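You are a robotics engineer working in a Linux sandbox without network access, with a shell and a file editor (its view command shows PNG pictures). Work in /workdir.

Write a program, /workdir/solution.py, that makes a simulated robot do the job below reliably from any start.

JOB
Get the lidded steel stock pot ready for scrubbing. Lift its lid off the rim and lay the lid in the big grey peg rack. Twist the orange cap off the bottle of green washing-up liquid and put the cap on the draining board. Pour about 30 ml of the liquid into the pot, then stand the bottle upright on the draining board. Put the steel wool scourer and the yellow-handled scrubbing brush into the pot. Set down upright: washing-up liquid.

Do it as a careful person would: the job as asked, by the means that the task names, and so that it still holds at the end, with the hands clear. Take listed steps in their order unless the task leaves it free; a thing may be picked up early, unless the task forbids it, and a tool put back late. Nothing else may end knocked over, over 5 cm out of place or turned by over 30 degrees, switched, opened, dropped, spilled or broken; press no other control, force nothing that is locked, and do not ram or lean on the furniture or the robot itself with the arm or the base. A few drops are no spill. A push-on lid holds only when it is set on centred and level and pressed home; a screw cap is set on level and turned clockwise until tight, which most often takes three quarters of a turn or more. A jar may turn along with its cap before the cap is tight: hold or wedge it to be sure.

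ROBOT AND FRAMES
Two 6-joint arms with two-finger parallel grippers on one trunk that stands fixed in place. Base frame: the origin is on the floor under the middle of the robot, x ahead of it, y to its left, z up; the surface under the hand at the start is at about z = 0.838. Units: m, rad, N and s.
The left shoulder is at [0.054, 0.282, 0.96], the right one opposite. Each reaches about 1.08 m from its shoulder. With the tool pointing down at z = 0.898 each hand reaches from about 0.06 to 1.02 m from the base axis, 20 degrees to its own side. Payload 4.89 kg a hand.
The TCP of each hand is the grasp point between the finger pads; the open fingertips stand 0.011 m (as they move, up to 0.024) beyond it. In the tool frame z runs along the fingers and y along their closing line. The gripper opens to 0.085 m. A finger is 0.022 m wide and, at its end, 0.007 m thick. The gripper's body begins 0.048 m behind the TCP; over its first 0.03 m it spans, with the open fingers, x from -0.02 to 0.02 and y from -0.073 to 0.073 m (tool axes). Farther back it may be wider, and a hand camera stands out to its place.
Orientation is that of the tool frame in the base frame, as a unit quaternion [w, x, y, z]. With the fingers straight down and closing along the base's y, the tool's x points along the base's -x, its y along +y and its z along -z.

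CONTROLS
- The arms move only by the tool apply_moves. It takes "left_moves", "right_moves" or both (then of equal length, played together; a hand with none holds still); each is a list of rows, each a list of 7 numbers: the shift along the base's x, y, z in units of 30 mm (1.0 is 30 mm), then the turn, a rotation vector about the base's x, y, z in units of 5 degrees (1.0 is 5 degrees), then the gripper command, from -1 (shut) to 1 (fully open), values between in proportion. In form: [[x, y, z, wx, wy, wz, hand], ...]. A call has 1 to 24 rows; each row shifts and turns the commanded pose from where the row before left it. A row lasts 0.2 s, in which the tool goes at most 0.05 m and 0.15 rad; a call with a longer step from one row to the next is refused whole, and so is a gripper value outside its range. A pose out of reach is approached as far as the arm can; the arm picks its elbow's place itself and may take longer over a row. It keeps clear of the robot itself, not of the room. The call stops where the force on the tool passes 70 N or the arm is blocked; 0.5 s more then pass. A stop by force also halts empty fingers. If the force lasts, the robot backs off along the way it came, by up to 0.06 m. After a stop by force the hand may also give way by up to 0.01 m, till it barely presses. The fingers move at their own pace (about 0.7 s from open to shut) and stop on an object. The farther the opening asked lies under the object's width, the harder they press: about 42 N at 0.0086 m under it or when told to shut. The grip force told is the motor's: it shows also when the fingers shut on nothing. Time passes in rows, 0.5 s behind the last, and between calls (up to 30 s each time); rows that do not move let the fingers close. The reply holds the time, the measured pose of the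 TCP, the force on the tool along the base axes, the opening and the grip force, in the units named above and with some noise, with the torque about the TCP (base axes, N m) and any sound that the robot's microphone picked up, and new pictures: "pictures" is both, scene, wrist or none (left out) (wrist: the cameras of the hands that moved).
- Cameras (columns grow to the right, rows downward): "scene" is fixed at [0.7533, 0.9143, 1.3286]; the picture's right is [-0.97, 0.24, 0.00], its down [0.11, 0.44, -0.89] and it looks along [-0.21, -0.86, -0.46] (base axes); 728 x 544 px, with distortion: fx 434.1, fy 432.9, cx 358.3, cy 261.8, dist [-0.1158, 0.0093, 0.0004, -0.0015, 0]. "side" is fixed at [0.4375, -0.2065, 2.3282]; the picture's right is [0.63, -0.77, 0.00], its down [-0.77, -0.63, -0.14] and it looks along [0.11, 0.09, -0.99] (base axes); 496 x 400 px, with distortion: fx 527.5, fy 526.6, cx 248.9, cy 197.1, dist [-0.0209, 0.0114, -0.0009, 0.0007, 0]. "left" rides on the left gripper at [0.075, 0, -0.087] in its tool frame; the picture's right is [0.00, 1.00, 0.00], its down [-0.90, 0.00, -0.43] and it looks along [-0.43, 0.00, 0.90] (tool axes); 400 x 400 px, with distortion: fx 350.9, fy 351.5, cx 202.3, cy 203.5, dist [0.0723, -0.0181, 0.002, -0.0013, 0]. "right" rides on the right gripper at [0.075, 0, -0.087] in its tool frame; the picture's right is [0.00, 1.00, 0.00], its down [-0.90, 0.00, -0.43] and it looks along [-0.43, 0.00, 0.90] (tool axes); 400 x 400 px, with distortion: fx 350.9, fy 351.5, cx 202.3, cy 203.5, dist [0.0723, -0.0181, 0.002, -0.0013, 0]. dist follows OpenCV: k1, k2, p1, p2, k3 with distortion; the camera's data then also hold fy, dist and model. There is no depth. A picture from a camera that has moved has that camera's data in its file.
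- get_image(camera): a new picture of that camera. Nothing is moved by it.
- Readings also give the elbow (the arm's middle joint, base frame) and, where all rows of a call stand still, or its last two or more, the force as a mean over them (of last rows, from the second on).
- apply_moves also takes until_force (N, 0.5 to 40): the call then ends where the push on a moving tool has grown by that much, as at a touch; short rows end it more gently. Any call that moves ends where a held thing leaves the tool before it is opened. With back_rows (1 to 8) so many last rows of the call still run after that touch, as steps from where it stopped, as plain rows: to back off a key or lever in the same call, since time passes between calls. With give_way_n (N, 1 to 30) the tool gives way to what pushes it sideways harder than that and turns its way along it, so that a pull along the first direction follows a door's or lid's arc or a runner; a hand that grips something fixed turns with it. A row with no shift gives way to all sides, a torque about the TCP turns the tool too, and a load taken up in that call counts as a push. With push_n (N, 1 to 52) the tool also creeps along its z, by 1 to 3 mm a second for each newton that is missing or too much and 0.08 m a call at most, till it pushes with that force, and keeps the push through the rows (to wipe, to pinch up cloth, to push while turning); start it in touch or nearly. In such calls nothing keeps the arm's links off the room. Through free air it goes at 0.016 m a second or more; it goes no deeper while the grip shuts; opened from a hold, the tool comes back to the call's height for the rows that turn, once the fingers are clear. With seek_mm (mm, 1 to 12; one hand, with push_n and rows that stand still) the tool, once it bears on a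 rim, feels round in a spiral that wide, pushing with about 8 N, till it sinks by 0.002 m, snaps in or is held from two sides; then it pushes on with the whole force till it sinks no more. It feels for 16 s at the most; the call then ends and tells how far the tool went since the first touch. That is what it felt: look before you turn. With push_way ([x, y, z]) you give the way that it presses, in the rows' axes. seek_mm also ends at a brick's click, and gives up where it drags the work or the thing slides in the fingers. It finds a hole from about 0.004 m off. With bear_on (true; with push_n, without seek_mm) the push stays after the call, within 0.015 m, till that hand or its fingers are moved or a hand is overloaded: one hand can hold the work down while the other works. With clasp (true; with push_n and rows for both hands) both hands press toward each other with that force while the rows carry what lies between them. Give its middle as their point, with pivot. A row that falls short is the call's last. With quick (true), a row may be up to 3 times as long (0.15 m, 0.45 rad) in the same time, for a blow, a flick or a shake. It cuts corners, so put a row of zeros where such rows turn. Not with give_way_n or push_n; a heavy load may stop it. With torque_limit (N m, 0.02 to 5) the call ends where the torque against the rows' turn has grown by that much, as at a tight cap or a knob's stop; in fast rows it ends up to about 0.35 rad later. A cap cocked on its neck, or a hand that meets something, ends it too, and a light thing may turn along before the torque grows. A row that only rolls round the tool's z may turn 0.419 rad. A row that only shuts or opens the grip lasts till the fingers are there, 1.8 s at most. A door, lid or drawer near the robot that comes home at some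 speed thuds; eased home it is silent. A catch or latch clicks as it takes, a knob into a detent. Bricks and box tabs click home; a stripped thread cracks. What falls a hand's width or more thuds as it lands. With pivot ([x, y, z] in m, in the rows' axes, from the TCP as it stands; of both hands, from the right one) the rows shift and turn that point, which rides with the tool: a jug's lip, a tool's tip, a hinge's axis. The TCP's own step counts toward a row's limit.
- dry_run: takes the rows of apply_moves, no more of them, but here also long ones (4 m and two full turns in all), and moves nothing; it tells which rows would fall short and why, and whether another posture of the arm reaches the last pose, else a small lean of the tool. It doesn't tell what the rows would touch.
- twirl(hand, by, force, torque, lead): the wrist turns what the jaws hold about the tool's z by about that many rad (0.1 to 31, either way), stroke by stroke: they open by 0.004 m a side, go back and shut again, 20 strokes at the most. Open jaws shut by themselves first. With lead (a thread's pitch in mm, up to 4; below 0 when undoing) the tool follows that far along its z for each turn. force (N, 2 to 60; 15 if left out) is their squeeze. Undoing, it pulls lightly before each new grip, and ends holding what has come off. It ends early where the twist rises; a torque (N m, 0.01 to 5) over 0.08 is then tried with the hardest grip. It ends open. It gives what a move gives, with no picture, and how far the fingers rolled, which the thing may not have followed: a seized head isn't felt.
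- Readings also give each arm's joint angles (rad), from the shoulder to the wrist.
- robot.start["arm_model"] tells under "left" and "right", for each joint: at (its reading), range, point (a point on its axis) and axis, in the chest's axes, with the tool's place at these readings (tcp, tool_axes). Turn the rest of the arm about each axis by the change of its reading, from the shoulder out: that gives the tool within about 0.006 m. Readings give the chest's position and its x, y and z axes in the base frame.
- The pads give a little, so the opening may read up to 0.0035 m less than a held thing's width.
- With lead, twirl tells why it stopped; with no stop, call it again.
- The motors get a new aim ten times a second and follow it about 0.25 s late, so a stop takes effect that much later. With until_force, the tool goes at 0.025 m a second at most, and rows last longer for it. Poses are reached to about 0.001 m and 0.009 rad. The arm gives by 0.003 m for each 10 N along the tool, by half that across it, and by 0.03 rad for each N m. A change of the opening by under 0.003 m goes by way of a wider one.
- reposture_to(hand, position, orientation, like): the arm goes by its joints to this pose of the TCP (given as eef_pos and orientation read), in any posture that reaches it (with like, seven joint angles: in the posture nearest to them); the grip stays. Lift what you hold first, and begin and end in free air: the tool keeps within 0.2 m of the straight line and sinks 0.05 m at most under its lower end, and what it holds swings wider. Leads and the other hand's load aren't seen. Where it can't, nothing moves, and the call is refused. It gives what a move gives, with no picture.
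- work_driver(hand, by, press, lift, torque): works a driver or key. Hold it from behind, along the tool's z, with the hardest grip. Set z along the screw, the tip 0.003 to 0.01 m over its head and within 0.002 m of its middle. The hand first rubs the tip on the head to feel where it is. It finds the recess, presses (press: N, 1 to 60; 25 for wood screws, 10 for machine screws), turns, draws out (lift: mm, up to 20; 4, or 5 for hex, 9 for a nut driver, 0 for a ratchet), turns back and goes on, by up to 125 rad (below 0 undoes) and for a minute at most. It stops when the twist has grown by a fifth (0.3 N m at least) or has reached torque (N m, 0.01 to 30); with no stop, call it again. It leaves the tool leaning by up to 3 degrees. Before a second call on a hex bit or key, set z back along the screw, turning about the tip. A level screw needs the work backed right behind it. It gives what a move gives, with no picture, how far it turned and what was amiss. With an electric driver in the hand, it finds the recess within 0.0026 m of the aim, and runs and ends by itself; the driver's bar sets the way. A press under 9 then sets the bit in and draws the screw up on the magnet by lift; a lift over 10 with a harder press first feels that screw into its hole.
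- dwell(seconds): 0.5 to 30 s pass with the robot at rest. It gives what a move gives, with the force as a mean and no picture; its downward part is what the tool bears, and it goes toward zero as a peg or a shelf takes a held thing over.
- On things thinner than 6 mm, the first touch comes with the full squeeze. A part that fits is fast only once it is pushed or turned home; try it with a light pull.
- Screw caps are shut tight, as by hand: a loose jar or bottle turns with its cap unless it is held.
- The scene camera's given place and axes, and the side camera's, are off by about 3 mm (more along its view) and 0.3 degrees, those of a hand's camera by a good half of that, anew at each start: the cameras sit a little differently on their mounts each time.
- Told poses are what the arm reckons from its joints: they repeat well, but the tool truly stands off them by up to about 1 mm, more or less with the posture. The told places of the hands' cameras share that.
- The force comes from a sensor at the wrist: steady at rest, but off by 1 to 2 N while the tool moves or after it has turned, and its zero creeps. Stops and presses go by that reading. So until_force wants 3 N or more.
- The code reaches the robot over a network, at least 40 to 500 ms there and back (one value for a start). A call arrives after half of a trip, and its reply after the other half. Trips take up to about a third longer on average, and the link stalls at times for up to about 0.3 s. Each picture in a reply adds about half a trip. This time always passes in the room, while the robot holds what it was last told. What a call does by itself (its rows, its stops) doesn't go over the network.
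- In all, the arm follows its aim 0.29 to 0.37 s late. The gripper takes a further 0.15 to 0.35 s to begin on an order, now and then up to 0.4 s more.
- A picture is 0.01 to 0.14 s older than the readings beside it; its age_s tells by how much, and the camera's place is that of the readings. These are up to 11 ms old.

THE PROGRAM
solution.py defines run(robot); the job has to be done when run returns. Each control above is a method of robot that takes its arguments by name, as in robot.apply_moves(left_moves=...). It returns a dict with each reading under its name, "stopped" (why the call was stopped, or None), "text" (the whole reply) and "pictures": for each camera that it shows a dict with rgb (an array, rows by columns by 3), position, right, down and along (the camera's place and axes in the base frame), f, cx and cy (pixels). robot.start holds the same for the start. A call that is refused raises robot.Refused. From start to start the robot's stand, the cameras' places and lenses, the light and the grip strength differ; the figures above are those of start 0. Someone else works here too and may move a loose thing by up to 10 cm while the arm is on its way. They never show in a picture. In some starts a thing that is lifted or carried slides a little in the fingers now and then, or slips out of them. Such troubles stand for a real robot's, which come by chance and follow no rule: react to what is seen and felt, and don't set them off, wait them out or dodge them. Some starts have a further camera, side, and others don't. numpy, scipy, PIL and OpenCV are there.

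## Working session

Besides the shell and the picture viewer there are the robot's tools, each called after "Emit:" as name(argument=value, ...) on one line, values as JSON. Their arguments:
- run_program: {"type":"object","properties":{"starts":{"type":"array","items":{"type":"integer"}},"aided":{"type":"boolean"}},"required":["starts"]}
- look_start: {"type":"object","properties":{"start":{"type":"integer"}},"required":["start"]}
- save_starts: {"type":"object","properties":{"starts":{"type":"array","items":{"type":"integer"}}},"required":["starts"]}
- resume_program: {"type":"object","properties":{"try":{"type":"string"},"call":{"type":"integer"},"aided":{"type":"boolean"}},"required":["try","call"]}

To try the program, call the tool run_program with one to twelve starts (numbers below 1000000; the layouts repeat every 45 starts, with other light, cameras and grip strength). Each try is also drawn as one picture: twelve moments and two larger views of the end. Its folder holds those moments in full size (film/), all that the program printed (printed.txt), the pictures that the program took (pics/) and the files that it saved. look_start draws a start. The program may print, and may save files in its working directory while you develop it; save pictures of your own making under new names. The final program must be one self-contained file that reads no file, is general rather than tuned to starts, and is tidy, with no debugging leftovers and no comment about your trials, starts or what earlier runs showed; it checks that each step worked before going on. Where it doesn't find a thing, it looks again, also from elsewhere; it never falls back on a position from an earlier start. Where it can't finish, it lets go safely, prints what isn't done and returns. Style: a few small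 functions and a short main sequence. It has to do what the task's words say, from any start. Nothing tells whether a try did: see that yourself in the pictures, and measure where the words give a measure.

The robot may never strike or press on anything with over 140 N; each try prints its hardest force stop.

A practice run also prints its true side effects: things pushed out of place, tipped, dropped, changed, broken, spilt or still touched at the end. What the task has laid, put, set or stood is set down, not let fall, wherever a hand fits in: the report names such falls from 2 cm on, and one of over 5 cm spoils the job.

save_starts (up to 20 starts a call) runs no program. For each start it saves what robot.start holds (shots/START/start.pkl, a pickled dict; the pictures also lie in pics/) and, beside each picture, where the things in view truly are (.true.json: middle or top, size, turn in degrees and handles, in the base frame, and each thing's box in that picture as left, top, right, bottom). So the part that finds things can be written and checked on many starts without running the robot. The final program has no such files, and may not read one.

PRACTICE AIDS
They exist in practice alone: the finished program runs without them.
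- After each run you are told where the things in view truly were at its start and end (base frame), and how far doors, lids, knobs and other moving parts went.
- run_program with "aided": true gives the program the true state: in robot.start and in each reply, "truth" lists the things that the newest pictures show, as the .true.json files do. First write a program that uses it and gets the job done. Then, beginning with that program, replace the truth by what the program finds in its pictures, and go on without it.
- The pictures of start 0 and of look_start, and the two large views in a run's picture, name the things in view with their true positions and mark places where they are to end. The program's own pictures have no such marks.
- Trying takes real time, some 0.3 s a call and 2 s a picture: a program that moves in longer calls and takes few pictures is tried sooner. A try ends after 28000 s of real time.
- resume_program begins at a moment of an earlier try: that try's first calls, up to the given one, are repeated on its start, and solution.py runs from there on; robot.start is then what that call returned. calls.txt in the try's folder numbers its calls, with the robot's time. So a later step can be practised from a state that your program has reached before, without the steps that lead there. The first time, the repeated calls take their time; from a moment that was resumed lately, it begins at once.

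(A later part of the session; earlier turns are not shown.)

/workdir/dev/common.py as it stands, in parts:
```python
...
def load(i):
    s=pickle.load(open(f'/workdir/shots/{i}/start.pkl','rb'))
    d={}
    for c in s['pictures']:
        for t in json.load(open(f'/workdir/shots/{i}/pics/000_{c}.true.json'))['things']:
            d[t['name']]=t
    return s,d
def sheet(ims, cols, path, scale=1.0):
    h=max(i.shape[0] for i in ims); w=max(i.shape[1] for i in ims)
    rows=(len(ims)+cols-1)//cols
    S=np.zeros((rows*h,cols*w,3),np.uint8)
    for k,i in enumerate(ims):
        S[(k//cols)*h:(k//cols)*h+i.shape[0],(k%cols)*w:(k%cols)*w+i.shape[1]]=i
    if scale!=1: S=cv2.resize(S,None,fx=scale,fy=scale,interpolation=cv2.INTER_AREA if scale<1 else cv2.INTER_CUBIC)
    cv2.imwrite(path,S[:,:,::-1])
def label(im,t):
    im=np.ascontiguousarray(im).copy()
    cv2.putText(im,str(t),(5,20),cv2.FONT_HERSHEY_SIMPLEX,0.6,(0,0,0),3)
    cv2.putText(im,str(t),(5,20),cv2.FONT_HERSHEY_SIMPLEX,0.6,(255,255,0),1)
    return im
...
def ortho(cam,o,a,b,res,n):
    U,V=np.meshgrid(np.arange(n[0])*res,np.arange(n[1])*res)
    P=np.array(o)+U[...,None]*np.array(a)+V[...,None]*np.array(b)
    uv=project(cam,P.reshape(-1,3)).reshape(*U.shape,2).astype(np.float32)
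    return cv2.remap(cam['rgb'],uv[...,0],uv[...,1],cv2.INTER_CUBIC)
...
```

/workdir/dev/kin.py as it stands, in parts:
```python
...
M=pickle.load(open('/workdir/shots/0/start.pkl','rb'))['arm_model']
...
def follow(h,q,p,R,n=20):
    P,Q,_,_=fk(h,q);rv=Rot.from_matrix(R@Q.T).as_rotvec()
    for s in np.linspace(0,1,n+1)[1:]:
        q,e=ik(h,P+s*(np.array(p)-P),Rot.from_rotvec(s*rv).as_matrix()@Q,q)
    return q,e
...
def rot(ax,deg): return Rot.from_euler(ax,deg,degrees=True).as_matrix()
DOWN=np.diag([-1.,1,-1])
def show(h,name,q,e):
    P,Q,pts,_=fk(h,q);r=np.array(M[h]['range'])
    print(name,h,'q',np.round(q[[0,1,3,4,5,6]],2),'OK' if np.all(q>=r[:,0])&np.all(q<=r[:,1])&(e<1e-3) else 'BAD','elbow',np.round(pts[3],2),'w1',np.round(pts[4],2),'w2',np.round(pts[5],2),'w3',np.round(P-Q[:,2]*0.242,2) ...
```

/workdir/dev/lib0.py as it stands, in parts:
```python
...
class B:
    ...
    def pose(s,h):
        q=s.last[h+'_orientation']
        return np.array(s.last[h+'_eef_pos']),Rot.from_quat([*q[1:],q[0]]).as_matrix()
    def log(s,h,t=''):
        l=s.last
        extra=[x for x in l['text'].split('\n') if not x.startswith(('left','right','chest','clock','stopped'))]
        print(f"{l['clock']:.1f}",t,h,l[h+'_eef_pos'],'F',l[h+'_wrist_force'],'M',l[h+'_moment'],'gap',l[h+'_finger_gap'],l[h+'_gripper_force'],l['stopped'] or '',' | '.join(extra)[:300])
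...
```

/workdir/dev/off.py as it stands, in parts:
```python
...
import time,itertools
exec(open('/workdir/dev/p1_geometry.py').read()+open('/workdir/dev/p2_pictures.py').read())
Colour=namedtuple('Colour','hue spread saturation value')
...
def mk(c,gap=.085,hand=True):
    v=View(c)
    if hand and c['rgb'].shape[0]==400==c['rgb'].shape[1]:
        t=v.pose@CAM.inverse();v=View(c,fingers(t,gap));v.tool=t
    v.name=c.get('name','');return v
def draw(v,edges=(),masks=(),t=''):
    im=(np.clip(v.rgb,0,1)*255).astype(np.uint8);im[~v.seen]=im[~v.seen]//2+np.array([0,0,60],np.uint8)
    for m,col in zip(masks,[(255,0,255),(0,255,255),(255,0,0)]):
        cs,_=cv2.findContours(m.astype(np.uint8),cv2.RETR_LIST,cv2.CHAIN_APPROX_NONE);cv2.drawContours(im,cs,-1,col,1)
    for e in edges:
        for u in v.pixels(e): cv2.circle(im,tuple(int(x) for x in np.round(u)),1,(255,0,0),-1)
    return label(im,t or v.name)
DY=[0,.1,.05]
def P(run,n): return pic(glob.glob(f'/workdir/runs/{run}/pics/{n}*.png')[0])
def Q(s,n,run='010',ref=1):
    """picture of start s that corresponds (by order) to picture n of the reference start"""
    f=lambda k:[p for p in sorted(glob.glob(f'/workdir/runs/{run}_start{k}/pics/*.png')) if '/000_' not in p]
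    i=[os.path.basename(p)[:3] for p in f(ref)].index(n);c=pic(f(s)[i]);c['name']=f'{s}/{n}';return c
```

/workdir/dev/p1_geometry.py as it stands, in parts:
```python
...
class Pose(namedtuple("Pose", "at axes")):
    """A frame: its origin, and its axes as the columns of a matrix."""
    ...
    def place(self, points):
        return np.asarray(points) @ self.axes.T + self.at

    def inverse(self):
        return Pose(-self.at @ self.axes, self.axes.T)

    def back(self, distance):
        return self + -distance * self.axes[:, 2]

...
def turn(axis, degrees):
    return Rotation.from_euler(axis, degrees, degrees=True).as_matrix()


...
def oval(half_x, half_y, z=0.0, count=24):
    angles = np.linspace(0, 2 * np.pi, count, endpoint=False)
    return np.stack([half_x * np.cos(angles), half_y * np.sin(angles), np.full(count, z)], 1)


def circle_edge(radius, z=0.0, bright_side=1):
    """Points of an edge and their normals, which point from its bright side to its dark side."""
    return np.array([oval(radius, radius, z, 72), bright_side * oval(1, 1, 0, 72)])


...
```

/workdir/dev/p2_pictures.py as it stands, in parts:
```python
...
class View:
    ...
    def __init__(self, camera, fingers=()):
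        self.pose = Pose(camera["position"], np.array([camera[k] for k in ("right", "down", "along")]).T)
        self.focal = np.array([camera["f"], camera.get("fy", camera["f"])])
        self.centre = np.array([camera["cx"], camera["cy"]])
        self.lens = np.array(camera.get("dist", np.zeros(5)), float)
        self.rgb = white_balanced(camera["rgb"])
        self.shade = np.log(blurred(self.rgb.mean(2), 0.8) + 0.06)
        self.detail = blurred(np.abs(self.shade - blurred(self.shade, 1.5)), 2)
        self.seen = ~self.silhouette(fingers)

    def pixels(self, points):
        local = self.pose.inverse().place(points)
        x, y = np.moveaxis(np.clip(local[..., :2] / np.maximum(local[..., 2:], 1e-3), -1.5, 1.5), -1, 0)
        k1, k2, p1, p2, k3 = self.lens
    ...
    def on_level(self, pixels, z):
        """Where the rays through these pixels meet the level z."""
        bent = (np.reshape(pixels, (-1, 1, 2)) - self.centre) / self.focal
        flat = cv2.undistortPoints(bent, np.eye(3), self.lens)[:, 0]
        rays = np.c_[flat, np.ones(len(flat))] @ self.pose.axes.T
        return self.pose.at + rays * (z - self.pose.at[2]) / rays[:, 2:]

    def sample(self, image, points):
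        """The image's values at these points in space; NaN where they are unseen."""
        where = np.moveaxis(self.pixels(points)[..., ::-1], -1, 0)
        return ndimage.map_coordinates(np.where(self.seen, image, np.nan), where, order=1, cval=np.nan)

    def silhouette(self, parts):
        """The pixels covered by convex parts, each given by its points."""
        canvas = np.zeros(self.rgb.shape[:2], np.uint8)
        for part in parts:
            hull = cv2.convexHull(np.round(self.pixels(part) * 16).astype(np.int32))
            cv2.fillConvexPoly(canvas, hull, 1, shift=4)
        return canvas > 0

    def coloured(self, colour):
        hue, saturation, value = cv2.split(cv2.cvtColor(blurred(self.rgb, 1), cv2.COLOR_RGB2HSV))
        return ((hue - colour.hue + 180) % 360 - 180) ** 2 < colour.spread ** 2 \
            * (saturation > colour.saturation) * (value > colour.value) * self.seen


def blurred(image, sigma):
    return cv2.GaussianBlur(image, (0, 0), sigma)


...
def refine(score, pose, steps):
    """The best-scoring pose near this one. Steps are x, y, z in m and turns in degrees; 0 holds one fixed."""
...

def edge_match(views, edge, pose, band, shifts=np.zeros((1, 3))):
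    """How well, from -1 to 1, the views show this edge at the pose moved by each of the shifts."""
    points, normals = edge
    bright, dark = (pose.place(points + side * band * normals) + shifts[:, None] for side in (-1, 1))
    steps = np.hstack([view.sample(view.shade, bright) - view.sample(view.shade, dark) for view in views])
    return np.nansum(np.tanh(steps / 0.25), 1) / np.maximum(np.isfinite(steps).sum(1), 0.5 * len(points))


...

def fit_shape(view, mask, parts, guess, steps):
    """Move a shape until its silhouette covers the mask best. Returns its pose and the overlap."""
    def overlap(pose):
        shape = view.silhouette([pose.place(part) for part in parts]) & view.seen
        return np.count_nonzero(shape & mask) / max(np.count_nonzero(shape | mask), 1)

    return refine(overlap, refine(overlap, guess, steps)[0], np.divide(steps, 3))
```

View /workdir/view/a.png

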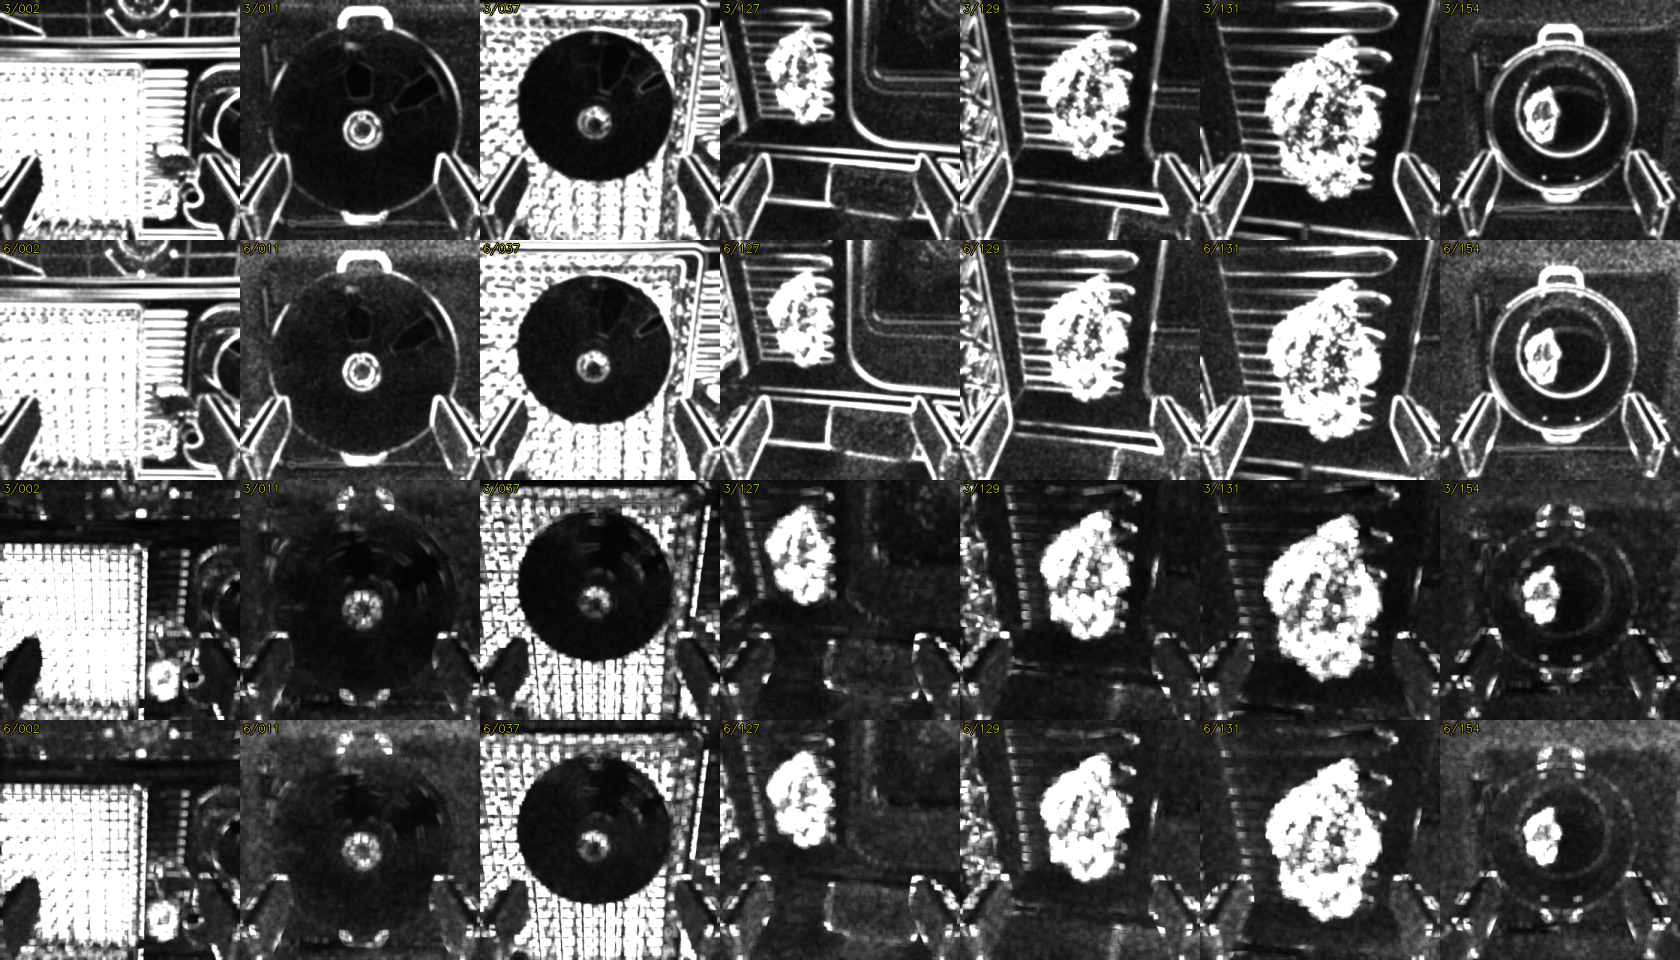

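```bash
cd /workdir/dev; python3 - <<'EOF'
s=open('p1_geometry.py').read()
s=s[:s.index('def circle_edge')]+'''def hoop(radius, z=0.0):
    return oval(radius, radius, z, 48)


def square(half, length):
    """Points on the middle stretch of each side of a square."""
    side = np.array([[half, t, 0] for t in np.linspace(-length / 2, length / 2, 24)])
    return np.vstack([side @ turn("z", degrees) for degrees in (0, 90, 180, 270)])
'''
open('p1_geometry.py','w').write(s)
s=open('p2_pictures.py').read()
s=s.replace('''        self.shade = np.log(blurred(self.rgb.mean(2), 0.8) + 0.06)
        self.detail = blurred(np.abs(self.shade - blurred(self.shade, 1.5)), 2)
        self.seen = ~self.silhouette(fingers)
''','''        self.seen = ~self.silhouette(fingers)
        shade = np.log(blurred(self.rgb.mean(2), 0.8) + 0.06)
        corners = np.sqrt(np.abs(cv2.cornerMinEigenVal(shade, 7)))
        self.cues = {"shade": 6 * shade, "speckle": np.log(blurred(corners, 1) + 0.015)}
''')
s=s.replace('''    def sample(self, image, points):
        """The image's values at these points in space; NaN where they are unseen."""''','''    def sample(self, cue, points):
        """A cue's values at these points in space; NaN where they are unseen."""''').replace("np.where(self.seen, image, np.nan)","np.where(self.seen, self.cues[cue], np.nan)")
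a=s.index('        return ((hue - colour');b=s.index('def blurred')
s=s[:a]+'''        off_hue = np.abs((hue - colour.hue + 180) % 360 - 180)
        return (off_hue < colour.spread) & (saturation > colour.saturation) & (value > colour.value) & self.seen


'''+s[b:]
a=s.index('def edge_match');b=s.index('def fit_shape')
s=s[:a]+'''def pattern_match(views, pattern, pose, shifts=np.zeros((1, 3))):
    """How well, from -1 to 1, the views show a pattern at the pose moved by each of the shifts."""
    matches = []
    for cue, high, low in pattern:
        high, low = pose.place(high) + shifts[:, None], pose.place(low) + shifts[:, None]
        steps = np.hstack([view.sample(cue, high) - view.sample(cue, low) for view in views])
        matches.append(np.nansum(np.tanh(steps), 1) / np.maximum(np.isfinite(steps).sum(1), 0.6 * steps.shape[1]))
    return np.mean(matches, 0)


def fit_pattern(views, pattern, guess, reach, steps, yaws=(0,)):
    """Search around the guess, on its level, for a pattern. Returns its refined pose and its match."""
    xs, ys = (np.arange(-r, r + 1e-6, 0.005) for r in np.broadcast_to(reach, 2))
    shifts = np.array([[x, y, 0] for x in xs for y in ys])
    turned = [Pose(guess.at, turn("z", yaw) @ guess.axes) for yaw in yaws]
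    matches = np.array([pattern_match(views, pattern, pose, shifts) for pose in turned])
    which, where = np.unravel_index(matches.argmax(), matches.shape)
    return refine(lambda pose: pattern_match(views, pattern, pose)[0], turned[which] + shifts[where], steps)


'''+s[b:]
open('p2_pictures.py','w').write(s)
EOF
cat > t6.py <<'EOF'
from off import *
import sys
RACK=[('speckle',square(.21,.4),square(.275,.4)),('shade',square(.243,.45),square(.251,.45)),('shade',square(.241,.45),square(.233,.45))]
KNOB=[('speckle',hoop(.016),hoop(.026)),('speckle',hoop(.016),hoop(.06))]
LID=KNOB+[('speckle',hoop(.016),hoop(.1,-.045)),('shade',hoop(.1205,-.054),hoop(.1245,-.054)),('speckle',hoop(.127,-.054),hoop(.112,-.054))]
POT=[('shade',hoop(.120),hoop(.124)),('shade',hoop(.117),hoop(.13)),('shade',hoop(.1185),hoop(.112)),('shade',hoop(.109,-.186),hoop(.115,-.186))]
SC=[('speckle',oval(.047,.025,0,48),oval(.065,.042,0,48)),('speckle',oval(.03,.015,0,48),oval(.075,.052,0,48)),('shade',oval(.068,.045,0,48),oval(.044,.023,0,48))]
def sh(p,m,c): return f'{((p.at-c)*1000).round().astype(int)} y{p.yaw:.0f} t{p.tilt:.0f} {m:.2f} |'
def margin(W,pat,g,r,tol):
    t=np.arange(-r,r,.005);s=np.array([[x,y,0] for x in t for y in t]);m=pattern_match(W,pat,g,s);near=np.abs(s).max(1)<tol
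    return f'({m[near].max():.2f}/{m[~near].max():.2f})'
for s in range(1,7):
    dy=DY[s%3];D=np.array([0,dy,0]);print('start',s)
    st=load(s)[0]
    W=[mk(Q(s,'002')),mk(st['pictures']['right'])]
    print(' rack',*[sh(*fit_pattern(w,RACK,Pose([.62,-.25,.942]),.2,[.003,.003,0,0,0,1]),D+[.634,-.316,.942])+margin(w,RACK,Pose(D+[.634,-.316,.942]),.2,.011) for w in (W[:1],W)])
    V=[mk(Q(s,n)) for n in('006','008','011','013')];c=D+[.594,.312,.796]
    print(' lid',*[sh(*fit_pattern([v],LID,Pose([.62,.35,.8]),.2,[.003,.003,.01,0,0,0]),c)+margin([v],LID,Pose(c),.2,.02) for v in V[:3]])
    print(' knob',sh(*fit_pattern([V[1],V[3]],KNOB,Pose(c+.004),.01,[.003,.003,.005,0,0,0]),c),sh(*fit_pattern([V[3]],KNOB,Pose(c),.1,[.003,.003,0,0,0,0]),c),'laid',sh(*fit_pattern([mk(Q(s,'037'))],LID,Pose(D+[.56,-.2,.98]),.15,[.003,.003,.01,0,0,0]),D+[.541,-.22,.983]),'none',*[f"{fit_pattern([mk(Q(s,n))],LID,Pose(c),.15,[.003,.003,.01,0,0,0])[1]:.2f}" for n in('092','154')])
    c=D+[.599,.3145,.745]
    o=[fit_pattern([mk(Q(s,n),g)],POT,Pose(D+[.62,.33,.745]),.12,[.003,.003,.005,2,2,0]) for n,g in(('092',.085),('154',.076),('178',.05))[:3 if s!=2 else 1]]
    print(' pot',*[sh(p,m,c)+str(((p.place([0,0,-.186])-D-[.609,.319,.559])*1000).round()) for p,m in o])
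    if s!=2: print(' sc',*[sh(*fit_pattern([mk(Q(s,n))],SC,Pose(D+[.7,.01,.857]),[.2,.05],[.003,.003,0,0,0,10],range(-90,90,30)),D+[.8,.01,.857]) for n in('002','006','127','129','131')],sh(*fit_pattern([mk(Q(s,'154'))],SC,Pose(D+[.61,.32,.575]),.08,[.003,.003,0,0,0,10],range(-90,90,30)),D+[.618,.269,.575]))
EOF
python3 t6.py
```

```text
start 1
 rack [-1  2  0] y-0 t0 0.68 |(0.69/0.61) [-1  2  0] y-0 t0 0.72 |(0.71/0.58)
 lid [ 3  0 -4] y0 t0 0.64 |(0.62/0.36) [-2 -1 11] y0 t0 0.64 |(0.59/0.32) [-1 -1  7] y0 t0 0.61 |(0.58/0.32)
 knob [-4 -2  0] y0 t0 0.84 | [-5  0  0] y0 t0 0.82 | laid [-4  1  7] y0 t0 0.82 | none 0.36 0.54
 pot [-2  0  4] y0 t3 0.83 |[-3. -2.  4.] [-2 -1  3] y0 t3 0.86 |[-2. -2.  4.] [-1  0  3] y0 t3 0.86 |[-2. -2.  3.]
 sc [ 10 -18   0] y0 t0 0.74 | [18 19  0] y-30 t0 0.78 | [-2  3  0] y4 t0 0.75 | [5 3 0] y-1 t0 0.77 | [2 2 0] y2 t0 0.77 | [-3  0  0] y5 t0 0.73 |
start 2
 rack [-3  0  0] y0 t0 0.68 |(0.66/0.61) [ 0 -1  0] y0 t0 0.75 |(0.75/0.59)
 lid [ 3  2 -2] y0 t0 0.63 |(0.60/0.36) [  1   2 -10] y0 t0 0.65 |(0.59/0.28) [ 1  3 -8] y0 t0 0.64 |(0.58/0.36)
 knob [-3 -1 -3] y0 t0 0.82 | [-2 -4  0] y0 t0 0.79 | laid [-4  2  8] y0 t0 0.80 | none 0.35 0.55
 pot [-2 -1  7] y0 t3 0.81 |[-4. -0.  7.]
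start 3
 rack [-2  3  0] y0 t0 0.61 |(0.60/0.53) [-2  3  0] y0 t0 0.67 |(0.63/0.53)
 lid [ 4  2 -9] y0 t0 0.58 |(0.56/0.37) [  2   3 -15] y0 t0 0.62 |(0.58/0.30) [-1  0  6] y0 t0 0.59 |(0.56/0.34)
 knob [-1  0 -5] y0 t0 0.80 | [-3 -1  0] y0 t0 0.75 | laid [-1  3  4] y0 t0 0.75 | none 0.29 0.54
 pot [-1  0  4] y0 t3 0.81 |[-3.  0.  4.] [-1  0  3] y-0 t3 0.82 |[-3. -0.  3.] [-2  1  4] y0 t3 0.80 |[-3. -0.  4.]
 sc [-7 -2  0] y-9 t0 0.59 | [-178   30    0] y-29 t0 0.56 | [2 4 0] y0 t0 0.76 | [4 5 0] y2 t0 0.77 | [3 5 0] y-1 t0 0.79 | [-2  1  0] y5 t0 0.71 |
start 4
 rack [0 1 0] y0 t0 0.68 |(0.67/0.60) [0 0 0] y0 t0 0.65 |(0.65/0.56)
 lid [ 5  1 -5] y0 t0 0.67 |(0.65/0.38) [-1 -1  9] y0 t0 0.63 |(0.60/0.33) [ 1 -1  4] y0 t0 0.62 |(0.61/0.33)
 knob [-1 -1 -7] y0 t0 0.85 | [-3 -5  0] y0 t0 0.84 | laid [-2  0  4] y0 t0 0.81 | none 0.40 0.55
 pot [ 0 -2  1] y0 t3 0.82 |[-2. -2.  1.] [ 0  0 -1] y0 t3 0.86 |[-1. -2. -0.] [ 0 -1  0] y0 t3 0.85 |[-1. -3.  0.]
 sc [ 14 -21   0] y9 t0 0.79 | [15 20  0] y-21 t0 0.80 | [3 3 0] y0 t0 0.78 | [3 4 0] y-0 t0 0.79 | [7 2 0] y6 t0 0.81 | [-12  -4   0] y-29 t0 0.75 |
start 5
 rack [-4  0  0] y0 t0 0.68 |(0.67/0.60) [-1 -2  0] y-0 t0 0.66 |(0.65/0.56)
 lid [ 5 -4 -6] y0 t0 0.56 |(0.55/0.33) [ 0 -2 11] y0 t0 0.60 |(0.57/0.27) [  4   0 -25] y0 t0 0.60 |(0.53/0.34)
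 knob [ 1 -2 -9] y0 t0 0.77 | [-4 -4  0] y0 t0 0.71 | laid [-4 -2  3] y0 t0 0.73 | none 0.29 0.54
 pot [ 2 -2  1] y0 t2 0.76 |[-1. -5.  1.] [ 1 -3  1] y0 t2 0.69 |[-8. -2.  1.] [ 0 -3  2] y0 t3 0.80 |[-1. -4.  2.]
 sc [-4 -4  0] y4 t0 0.60 | [-178   23    0] y-29 t0 0.58 | [3 1 0] y-0 t0 0.75 | [4 2 0] y-5 t0 0.76 | [3 3 0] y-1 t0 0.79 | [ 2 -2  0] y4 t0 0.72 |
start 6
 rack [-4  3  0] y-0 t0 0.60 |(0.58/0.54) [1 3 0] y0 t0 0.71 |(0.69/0.53)
 lid [ 11   3 -12] y0 t0 0.58 |(0.55/0.32) [4 1 7] y0 t0 0.60 |(0.57/0.28) [0 0 1] y0 t0 0.59 |(0.59/0.36)
 knob [ 0 -1  4] y0 t0 0.78 | [-2  1  0] y0 t0 0.74 | laid [2 0 2] y0 t0 0.76 | none 0.31 0.54
 pot [3 1 2] y0 t3 0.79 |[2. 1. 2.] [ 5  1 -3] y-0 t3 0.79 |[ 3.  1. -3.] [2 1 0] y-0 t3 0.81 |[ 2. -0.  0.]
 sc [34 11  0] y-32 t0 0.59 | [-173   31    0] y-28 t0 0.55 | [8 5 0] y-0 t0 0.77 | [9 5 0] y3 t0 0.77 | [7 5 0] y0 t0 0.79 | [2 2 0] y7 t0 0.74 |
```

```bash
cd /workdir/dev; cat > t7.py <<'EOF'
from off import *
ims=[]
L=[(Q(s,n),DY[s%3]) for s in (2,3) for n in('043','088')]+[(P('003_start0','054'),0),(P('005_start0','150'),0),(P('006_start0','163'),0),(P('006_start0','166'),0),(P('007_start0','171'),0)]
for c,dy in L:
    o=ortho(c,[.59,.01+dy,.975],[1,0,0],[0,0,-1],.0002,(400,300))
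    for z in range(0,300,25): o[z,:12]=[255,0,0]
    ims.append(label(o,c['name']+' %.4f'%c['position'][2]))
c=Q(3,'045');ims.append(label(ortho(c,[.59,.05,.975],[1,0,0],[0,0,-1],.0002,(400,300)),c['name']))
for s in (1,3):
    c=Q(s,'075');ims.append(label(ortho(c,[.63,.05+DY[s%3],1.09],[0,-1,0],[0,0,-1],.0002,(400,300)),c['name']))
sheet(ims,4,'../view/a.png')
EOF
python3 t7.py
```

```text
(no output)
```

View /workdir/view/a.png

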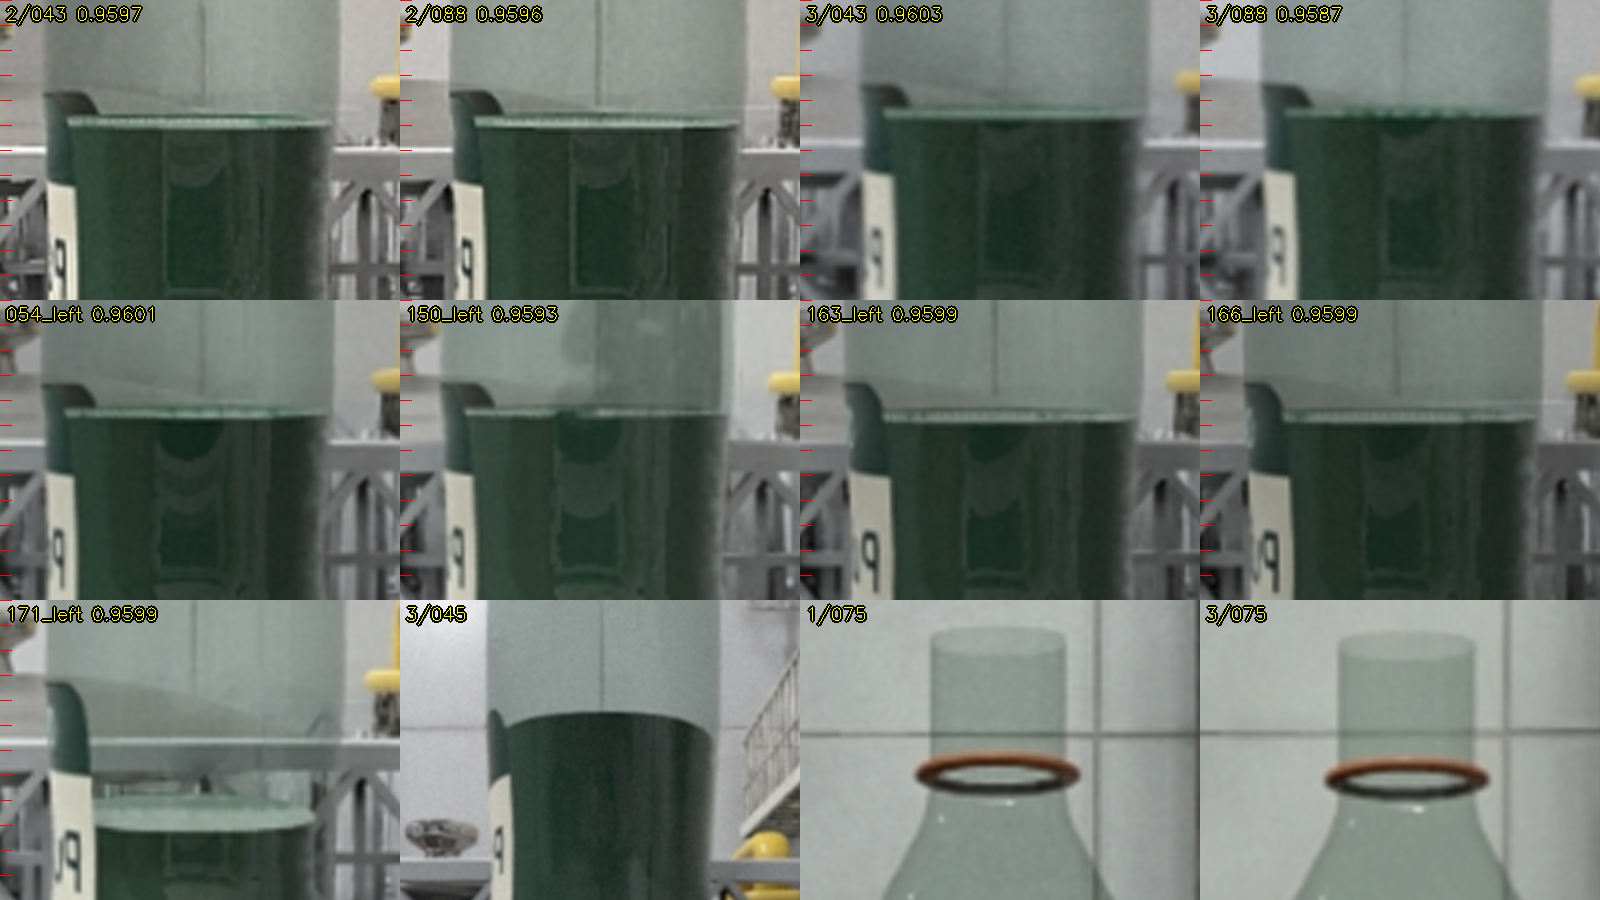

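```bash
cd /workdir/dev; for s in 1 2 3 4 5 6; do grep -h -B2 -m1 "stopped in" ../runs/010_start$s/printed.txt | grep -v MOVED | cut -c1-100; done
cat > t8.py <<'EOF'
from off import *
ims=[]
for c,dy in [(Q(1,'039'),.1),(Q(2,'039'),.05),(Q(2,'054'),.05),(Q(2,'060'),.05),(P('003_start0','074'),0),(P('002_start0','004'),0)]:
    o=ortho(c,[.59,-.04+dy,.9515],[0,1,0],[1,0,0],.00025,(400,320))
    t=np.linspace(0,6.283,60)
    for a in t:
        x=.026*np.sign(np.cos(a))*abs(np.cos(a))**(2/2.6);y=.041*np.sign(np.sin(a))*abs(np.sin(a))**(2/2.6)
        cv2.circle(o,(int(200+y/.00025),int(160+x/.00025)),1,(255,0,0),-1)
    ims.append(label(o,c['name']))
c=Q(2,'043');ims.append(label(np.hstack([ortho(c,[.58,.06,.99],[1,0,0],[0,0,-1],.0005,(200,320)),ortho(Q(2,'045'),[.58,.06,.99],[1,0,0],[0,0,-1],.0005,(200,320))]),c['name']))
c=P('003_start0','059');ims.append(label(ortho(c,[.63,.11,.99],[0,-1,0],[0,0,-1],.0005,(400,320)),c['name']))
sheet(ims,4,'../view/a.png')
EOF
python3 t8.py; python3 -c "
from kin import *
q=M['left']['at']
for n,p,R in [('a',[.6,.3,1.2],DOWN),('a',[.47,.1,1.2],DOWN),('a',[.48,-.19,1.2],DOWN),('l',[.55,-.205,1.12],DOWN),('l',[.615,-.215,1.04],DOWN),('l',[.615,-.215,1.07],DOWN),('v',[.56,-.215,1.16],rot('y',5)@DOWN),('v',[.5,-.19,1.2],DOWN),('b',[.445,-.17,1.14],rot('z',-90)@DOWN),('b',[.445,-.17,1.2],rot('z',-90)@DOWN),('s',[.78,.1,1.15],rot('x',-8)@DOWN),('s',[.88,.01,.87],rot('x',-8)@DOWN),('s',[.88,.02,.97],rot('x',-8)@DOWN)]:
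    q,e=follow('left',q,p,R);show('left',n,q,e)
q=M['right']['at']
for n,p,R in [('c',[.63,.11,1.14],DOWN),('c',[.68,.11,1.11],DOWN),('c',[.70,.11,1.11],DOWN),('c',[.73,.01,1.11],DOWN)]:
    q,e=follow('right',q,p,R);show('right',n,q,e)
" | cut -c1-70
```

```text
36.3  left [0.5392, -0.119, 1.0202] F [0.9, 0.0, -2.8] M [0.0, 0.13, 0.0] gap 0.0405 39.0  
39.1  left [0.5399, -0.1194, 1.0023] F [-1.2, 0.1, -4.4] M [-0.04, -0.18, 0.0] gap 0.0405 39.8 stopp
30.8  left [0.5407, -0.1691, 1.0203] F [-0.2, -0.1, -3.2] M [0.0, -0.03, 0.01] gap 0.0403 51.3  
33.4  left [0.5405, -0.1699, 0.9935] F [0.5, -0.5, -3.5] M [0.08, 0.07, -0.02] gap 0.0408 52.3 stopp
39.3  left [0.5407, -0.2197, 1.0197] F [1.1, 1.0, -3.5] M [-0.18, 0.19, 0.0] gap 0.0404 55.6  
42.3  left [0.5411, -0.2202, 0.9997] F [0.0, -0.4, -3.1] M [0.05, 0.03, -0.04] gap 0.0404 56.1 stopp
28.2  left [0.5396, -0.1194, 1.0201] F [0.7, 0.6, -3.6] M [-0.1, 0.09, 0.01] gap 0.0408 43.3  
30.7  left [0.5399, -0.1201, 0.9895] F [-0.4, -0.7, -3.1] M [0.1, -0.05, -0.01] gap 0.0408 44.0 stop
33.9  left [0.5407, -0.1693, 1.0202] F [-0.2, 0.6, -3.3] M [-0.1, -0.02, 0.0] gap 0.0408 51.9  
37.2  left [0.5406, -0.1693, 0.9845] F [-1.0, 0.1, -1.4] M [-0.23, -0.22, -0.01] gap 0.0408 51.8 sto
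27.8  left [0.5401, -0.2202, 1.02] F [0.3, 0.7, -3.4] M [-0.11, 0.04, 0.0] gap 0.0409 38.5  
30.6  left [0.541, -0.2198, 0.9852] F [-0.1, -0.6, -2.4] M [-0.01, -0.05, -0.01] gap 0.0409 38.7 sto
a left q [-0.03  0.12  1.3   1.42  1.57 -0.03] OK elbow [0.11 0.41 1.3
a left q [0.4  0.03 1.39 1.42 1.57 0.4 ] OK elbow [0.07 0.41 1.38] w1 
a left q [0.79 0.68 0.5  1.17 1.57 0.79] OK elbow [0.24 0.23 1.29] w1 
l left q [0.74 0.8  0.49 1.29 1.57 0.74] OK elbow [0.28 0.21 1.26] w1 
l left q [0.69 0.96 0.4  1.37 1.57 0.69] OK elbow [0.32 0.19 1.2 ] w1 
l left q [0.69 1.03 0.2  1.23 1.57 0.69] OK elbow [0.34 0.18 1.18] w1 
v left q [ 0.72  1.01 -0.01  0.94  1.51  0.72] BAD elbow [0.33 0.18 1.
v left q [ 0.77  1.11 -0.39  0.72  1.57  0.77] BAD elbow [0.33 0.15 1.
b left q [ 0.8   1.41 -0.95  0.46  1.57 -0.77] BAD elbow [0.35 0.11 1.
b left q [ 0.8   1.24 -0.73  0.51  1.57 -0.77] BAD elbow [0.33 0.13 1.
s left q [ 0.2   1.25 -0.53  0.75  1.43  0.21] BAD elbow [0.45 0.33 1.
s left q [ 0.28  1.55 -0.33  1.25  1.44  0.28] BAD elbow [0.47 0.3  0.
s left q [ 0.27  1.37 -0.22  1.19  1.44  0.27] BAD elbow [0.46 0.3  1.
c right q [0.58 0.75 0.53 1.28 1.57 0.58] OK elbow [ 0.3  -0.26  1.27]
c right q [0.54 0.91 0.32 1.23 1.57 0.54] OK elbow [ 0.34 -0.24  1.22]
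c right q [ 0.53  1.1  -0.06  1.04  1.57  0.53] BAD elbow [ 0.38 -0.22
c right q [ 0.4   1.3  -0.53  0.78  1.57  0.4 ] BAD elbow [ 0.43 -0.25
```

View /workdir/view/a.png

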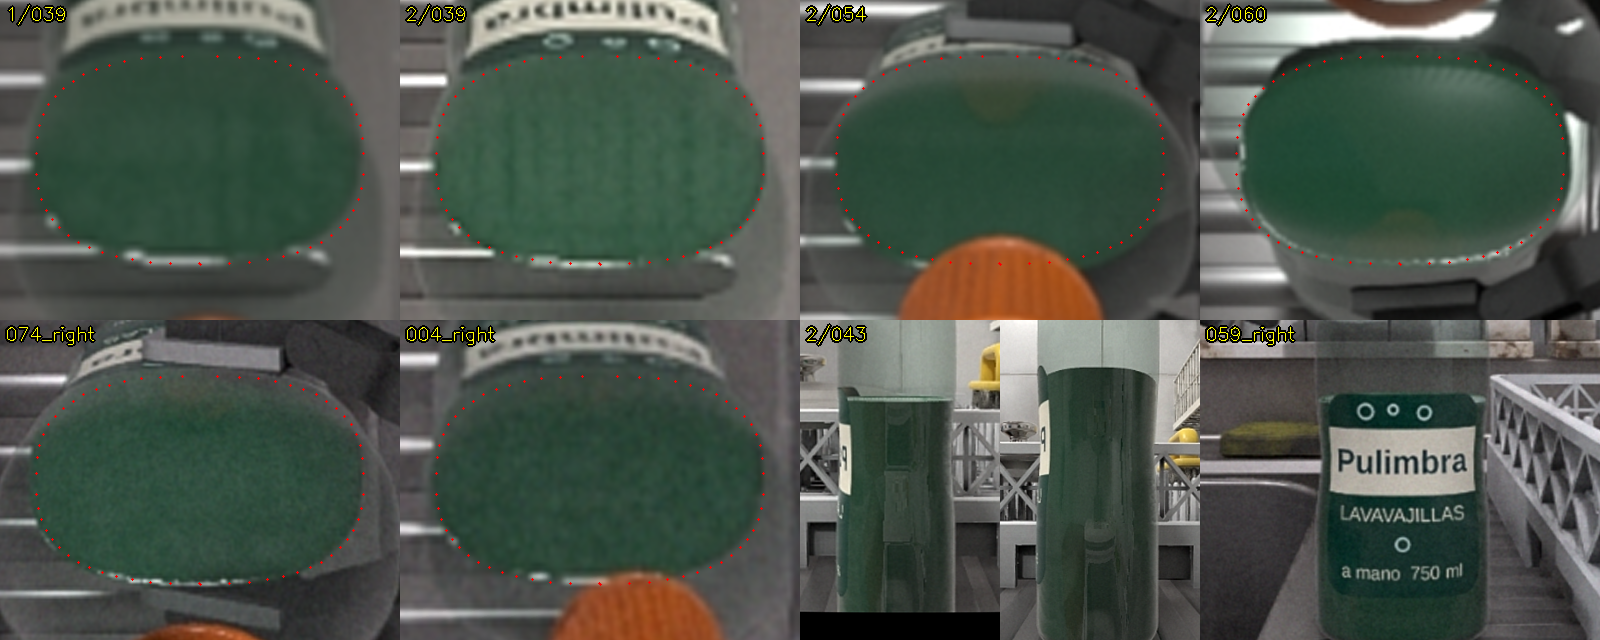

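```bash
cd /workdir/dev; cat > t9.py <<'EOF'
from off import *
GREEN=Colour(145,35,.27,.06);ORANGE=Colour(20,14,.5,.2);YELLOW=Colour(50,14,.35,.12)
def blob(mask,join=1):
    lab,n=ndimage.label(cv2.dilate(mask.astype(np.uint8),np.ones((join,join),np.uint8)))
    if not n: return mask
    return mask&(lab==1+np.argmax(np.bincount(lab[mask])[1:]))
def hull(mask):
    c=np.zeros(mask.shape,np.uint8);cv2.fillConvexPoly(c,cv2.convexHull(cv2.findNonZero(mask.astype(np.uint8))),1);return c>0
BODY=[np.vstack([oval(.027,.042,.003),oval(.027,.042,.111)])]
CAP=[np.vstack([oval(.0165,.0165,-.013),oval(.0165,.0165,.013)])]
def sh(p,m,c): return f'{((p.at-c)*1000).round().astype(int)} y{p.yaw:.0f} t{p.tilt:.0f} {m:.2f} |'
def cen(m): return np.argwhere(m).mean(0)[::-1]
ims=[]
out=[(-.071,.018),(-.063,.026),(.056,.027),(.079,.017),(.0915,.004)]
rs=[oval(.01,.012,0,10)@turn('y',s*a).T+[-s*x,0,z] for s in(1,-1) for x,z,a in [(.057,-.04,0),(.055,-.012,15),(.052,-.003,50),(.042,0,90)][::s]]
BRUSH=[np.array([[x,s*y,z] for x,y in out for s in(-1,1) for z in(-.048,-.04)])]+[np.vstack(p) for p in zip(rs,rs[1:])]
POT=[('shade',hoop(.120),hoop(.124)),('shade',hoop(.117),hoop(.13)),('shade',hoop(.1185),hoop(.112)),('shade',hoop(.109,-.186),hoop(.115,-.186))]
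Rt=turn('xy',[1.4,-3])
for s in range(1,7):
    dy=DY[s%3];D=np.array([0,dy,0]);o=[]
    for n in('039','043','045','088'):
        v=mk(Q(s,n));g=v.coloured(GREEN);m=hull(blob(ndimage.binary_opening(g,iterations=2),21))
        g0=Pose([*v.on_level(cen(m),.9)[0,:2],.84]) if n=='039' else Pose(D+[.64,.02,.84])
        p,q=fit_shape(v,m,BODY,g0,[.005,.005,0,0,0,10*(n=='039')]);o.append(sh(p,q,D+[.63,.01,.84]))
        if s in(3,5) and n!='088': ims.append(draw(v,masks=[g,v.silhouette([p.place(x) for x in BODY])]))
    v=mk(Q(s,'054'));m=blob(v.coloured(ORANGE));p,q=fit_shape(v,m,CAP,Pose(v.on_level(cen(m),1.071)[0]),[.002,.002,0,0,0,0]);o.append('cap'+sh(p,q,D+[.63,.01,1.071]))
    v=mk(Q(s,'075'));m=blob(v.coloured(Colour(20,18,.4,.12)),7);p,q=fit_shape(v,hull(m),[np.vstack([oval(.0165,.0165,z) for z in(-.001,.001)])],Pose(D+[.63,.01,1.055]),[0,.004,.004,0,0,0]);o.append('ring'+sh(p,q,D+[.63,.01,1.055])+str(m.sum()))
    if s in(3,5): ims.append(draw(v,masks=[v.coloured(Colour(20,18,.4,.12))]))
    print(s,*o);o=[]
    G=turn('y',-60)@turn('z',-90)@np.diag([-1.,1,-1]);held=Pose([.76,-.407,1.],G).back(.005).inverse()@Pose([.76,-.407,1.],turn('z',-90))
    for n in('108','118'):
        v=mk(Q(s,n),.0216);m=v.coloured(YELLOW);t=time.time();p,q=fit_shape(v,m,BRUSH,v.tool@held,[.004,.004,.004,8,8,8]);o.append(sh(p,q,(v.tool@held).at)+f'{time.time()-t:.1f}s')
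        if s in(1,2): ims.append(draw(v,masks=[m,v.silhouette([p.place(x) for x in BRUSH])]))
    for n in('032','049','064'):
        v=mk(Q(s,n));o.append(sh(*fit_pattern([v],POT[:3],Pose(D+[.6,.315,.746],Rt),.12,[.003,.003,0,0,0,0]),D+[.599,.3145,.746]))
    print('  ',*o)
sheet(ims,6,'../view/a.png',.75)
EOF
python3 t9.py
```

```text
1 [ 2 -1  0] y1 t0 0.70 | [-12 -78   0] y0 t0 0.76 | [ -6 -29   0] y0 t0 0.64 | [-13 -71   0] y0 t0 0.75 | cap[-2  1  0] y0 t0 0.95 | ring[0 2 0] y0 t0 0.36 |57
   [ 1  1 -1] y-92 t2 0.97 |0.1s [ 1  1 -1] y-110 t4 0.98 |0.1s [ 1 -6  0] y0 t3 0.58 | [ 1 -6  0] y0 t3 0.54 | [ 3 -6  0] y0 t3 0.52 |
2 [3 1 0] y3 t0 0.58 | [ -9 -67   0] y0 t0 0.79 | [ -21 -137    0] y0 t0 0.43 | [ -9 -74   0] y0 t0 0.79 | cap[1 1 0] y0 t0 0.96 | ring[ 0  3 -1] y0 t0 0.37 |45
   [ 2 -1 -3] y-91 t2 0.97 |0.1s [ 1 -1 -4] y-111 t20 0.97 |0.1s [ 7 -7  0] y0 t3 0.54 | [ 9 -7  0] y0 t3 0.55 | [ 8 -6  0] y0 t3 0.54 |
3 [4 1 0] y4 t0 0.67 | [ -4 -56   0] y0 t0 0.82 | [ -15 -129    0] y0 t0 0.42 | [ -4 -63   0] y0 t0 0.83 | cap[ 0 -1  0] y0 t0 0.95 | ring[ 0  0 -2] y0 t0 0.34 |50
   [-1  2  0] y-88 t2 0.97 |0.1s [-1  2  1] y-108 t1 0.97 |0.1s [5 2 0] y0 t3 0.54 | [6 2 0] y0 t3 0.54 | [5 2 0] y0 t3 0.55 |
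4 [10 -2  0] y23 t0 0.56 | [ -8 -76   0] y0 t0 0.79 | [ -20 -144    0] y0 t0 0.39 | [ -7 -71   0] y0 t0 0.80 | cap[0 0 0] y0 t0 0.97 | ring[0 0 0] y0 t0 0.28 |42
   [ 3 -4 -2] y-92 t1 0.97 |0.1s [ 2 -3 -1] y-112 t1 0.97 |0.1s [3 4 0] y0 t3 0.57 | [4 5 0] y0 t3 0.58 | [4 5 0] y0 t3 0.57 |
5 [ 1 -2  0] y6 t0 0.57 | [-11 -81   0] y0 t0 0.75 | [ -6 -33   0] y0 t0 0.63 | [ -6 -68   0] y0 t0 0.83 | cap[0 0 0] y0 t0 0.96 | ring[0 1 0] y0 t0 0.14 |15
   [ 1 -1 -1] y-92 t0 0.97 |0.1s [ 1 -2 -2] y-110 t2 0.97 |0.1s [-4  0  0] y0 t3 0.62 | [-4  0  0] y0 t3 0.62 | [-4  0  0] y0 t3 0.62 |
6 [11  1  0] y19 t0 0.75 | [ -4 -52   0] y0 t0 0.87 | [-11 -92   0] y0 t0 0.39 | [-10 -85   0] y0 t0 0.77 | cap[ 0 -1  0] y0 t0 0.94 | ring[0 7 0] y0 t0 0.14 |20
   [-2  3  0] y-87 t2 0.97 |0.1s [ 0  3 -1] y-107 t1 0.97 |0.1s [3 0 0] y0 t3 0.66 | [3 0 0] y0 t3 0.57 | [3 0 0] y0 t3 0.58 |
```

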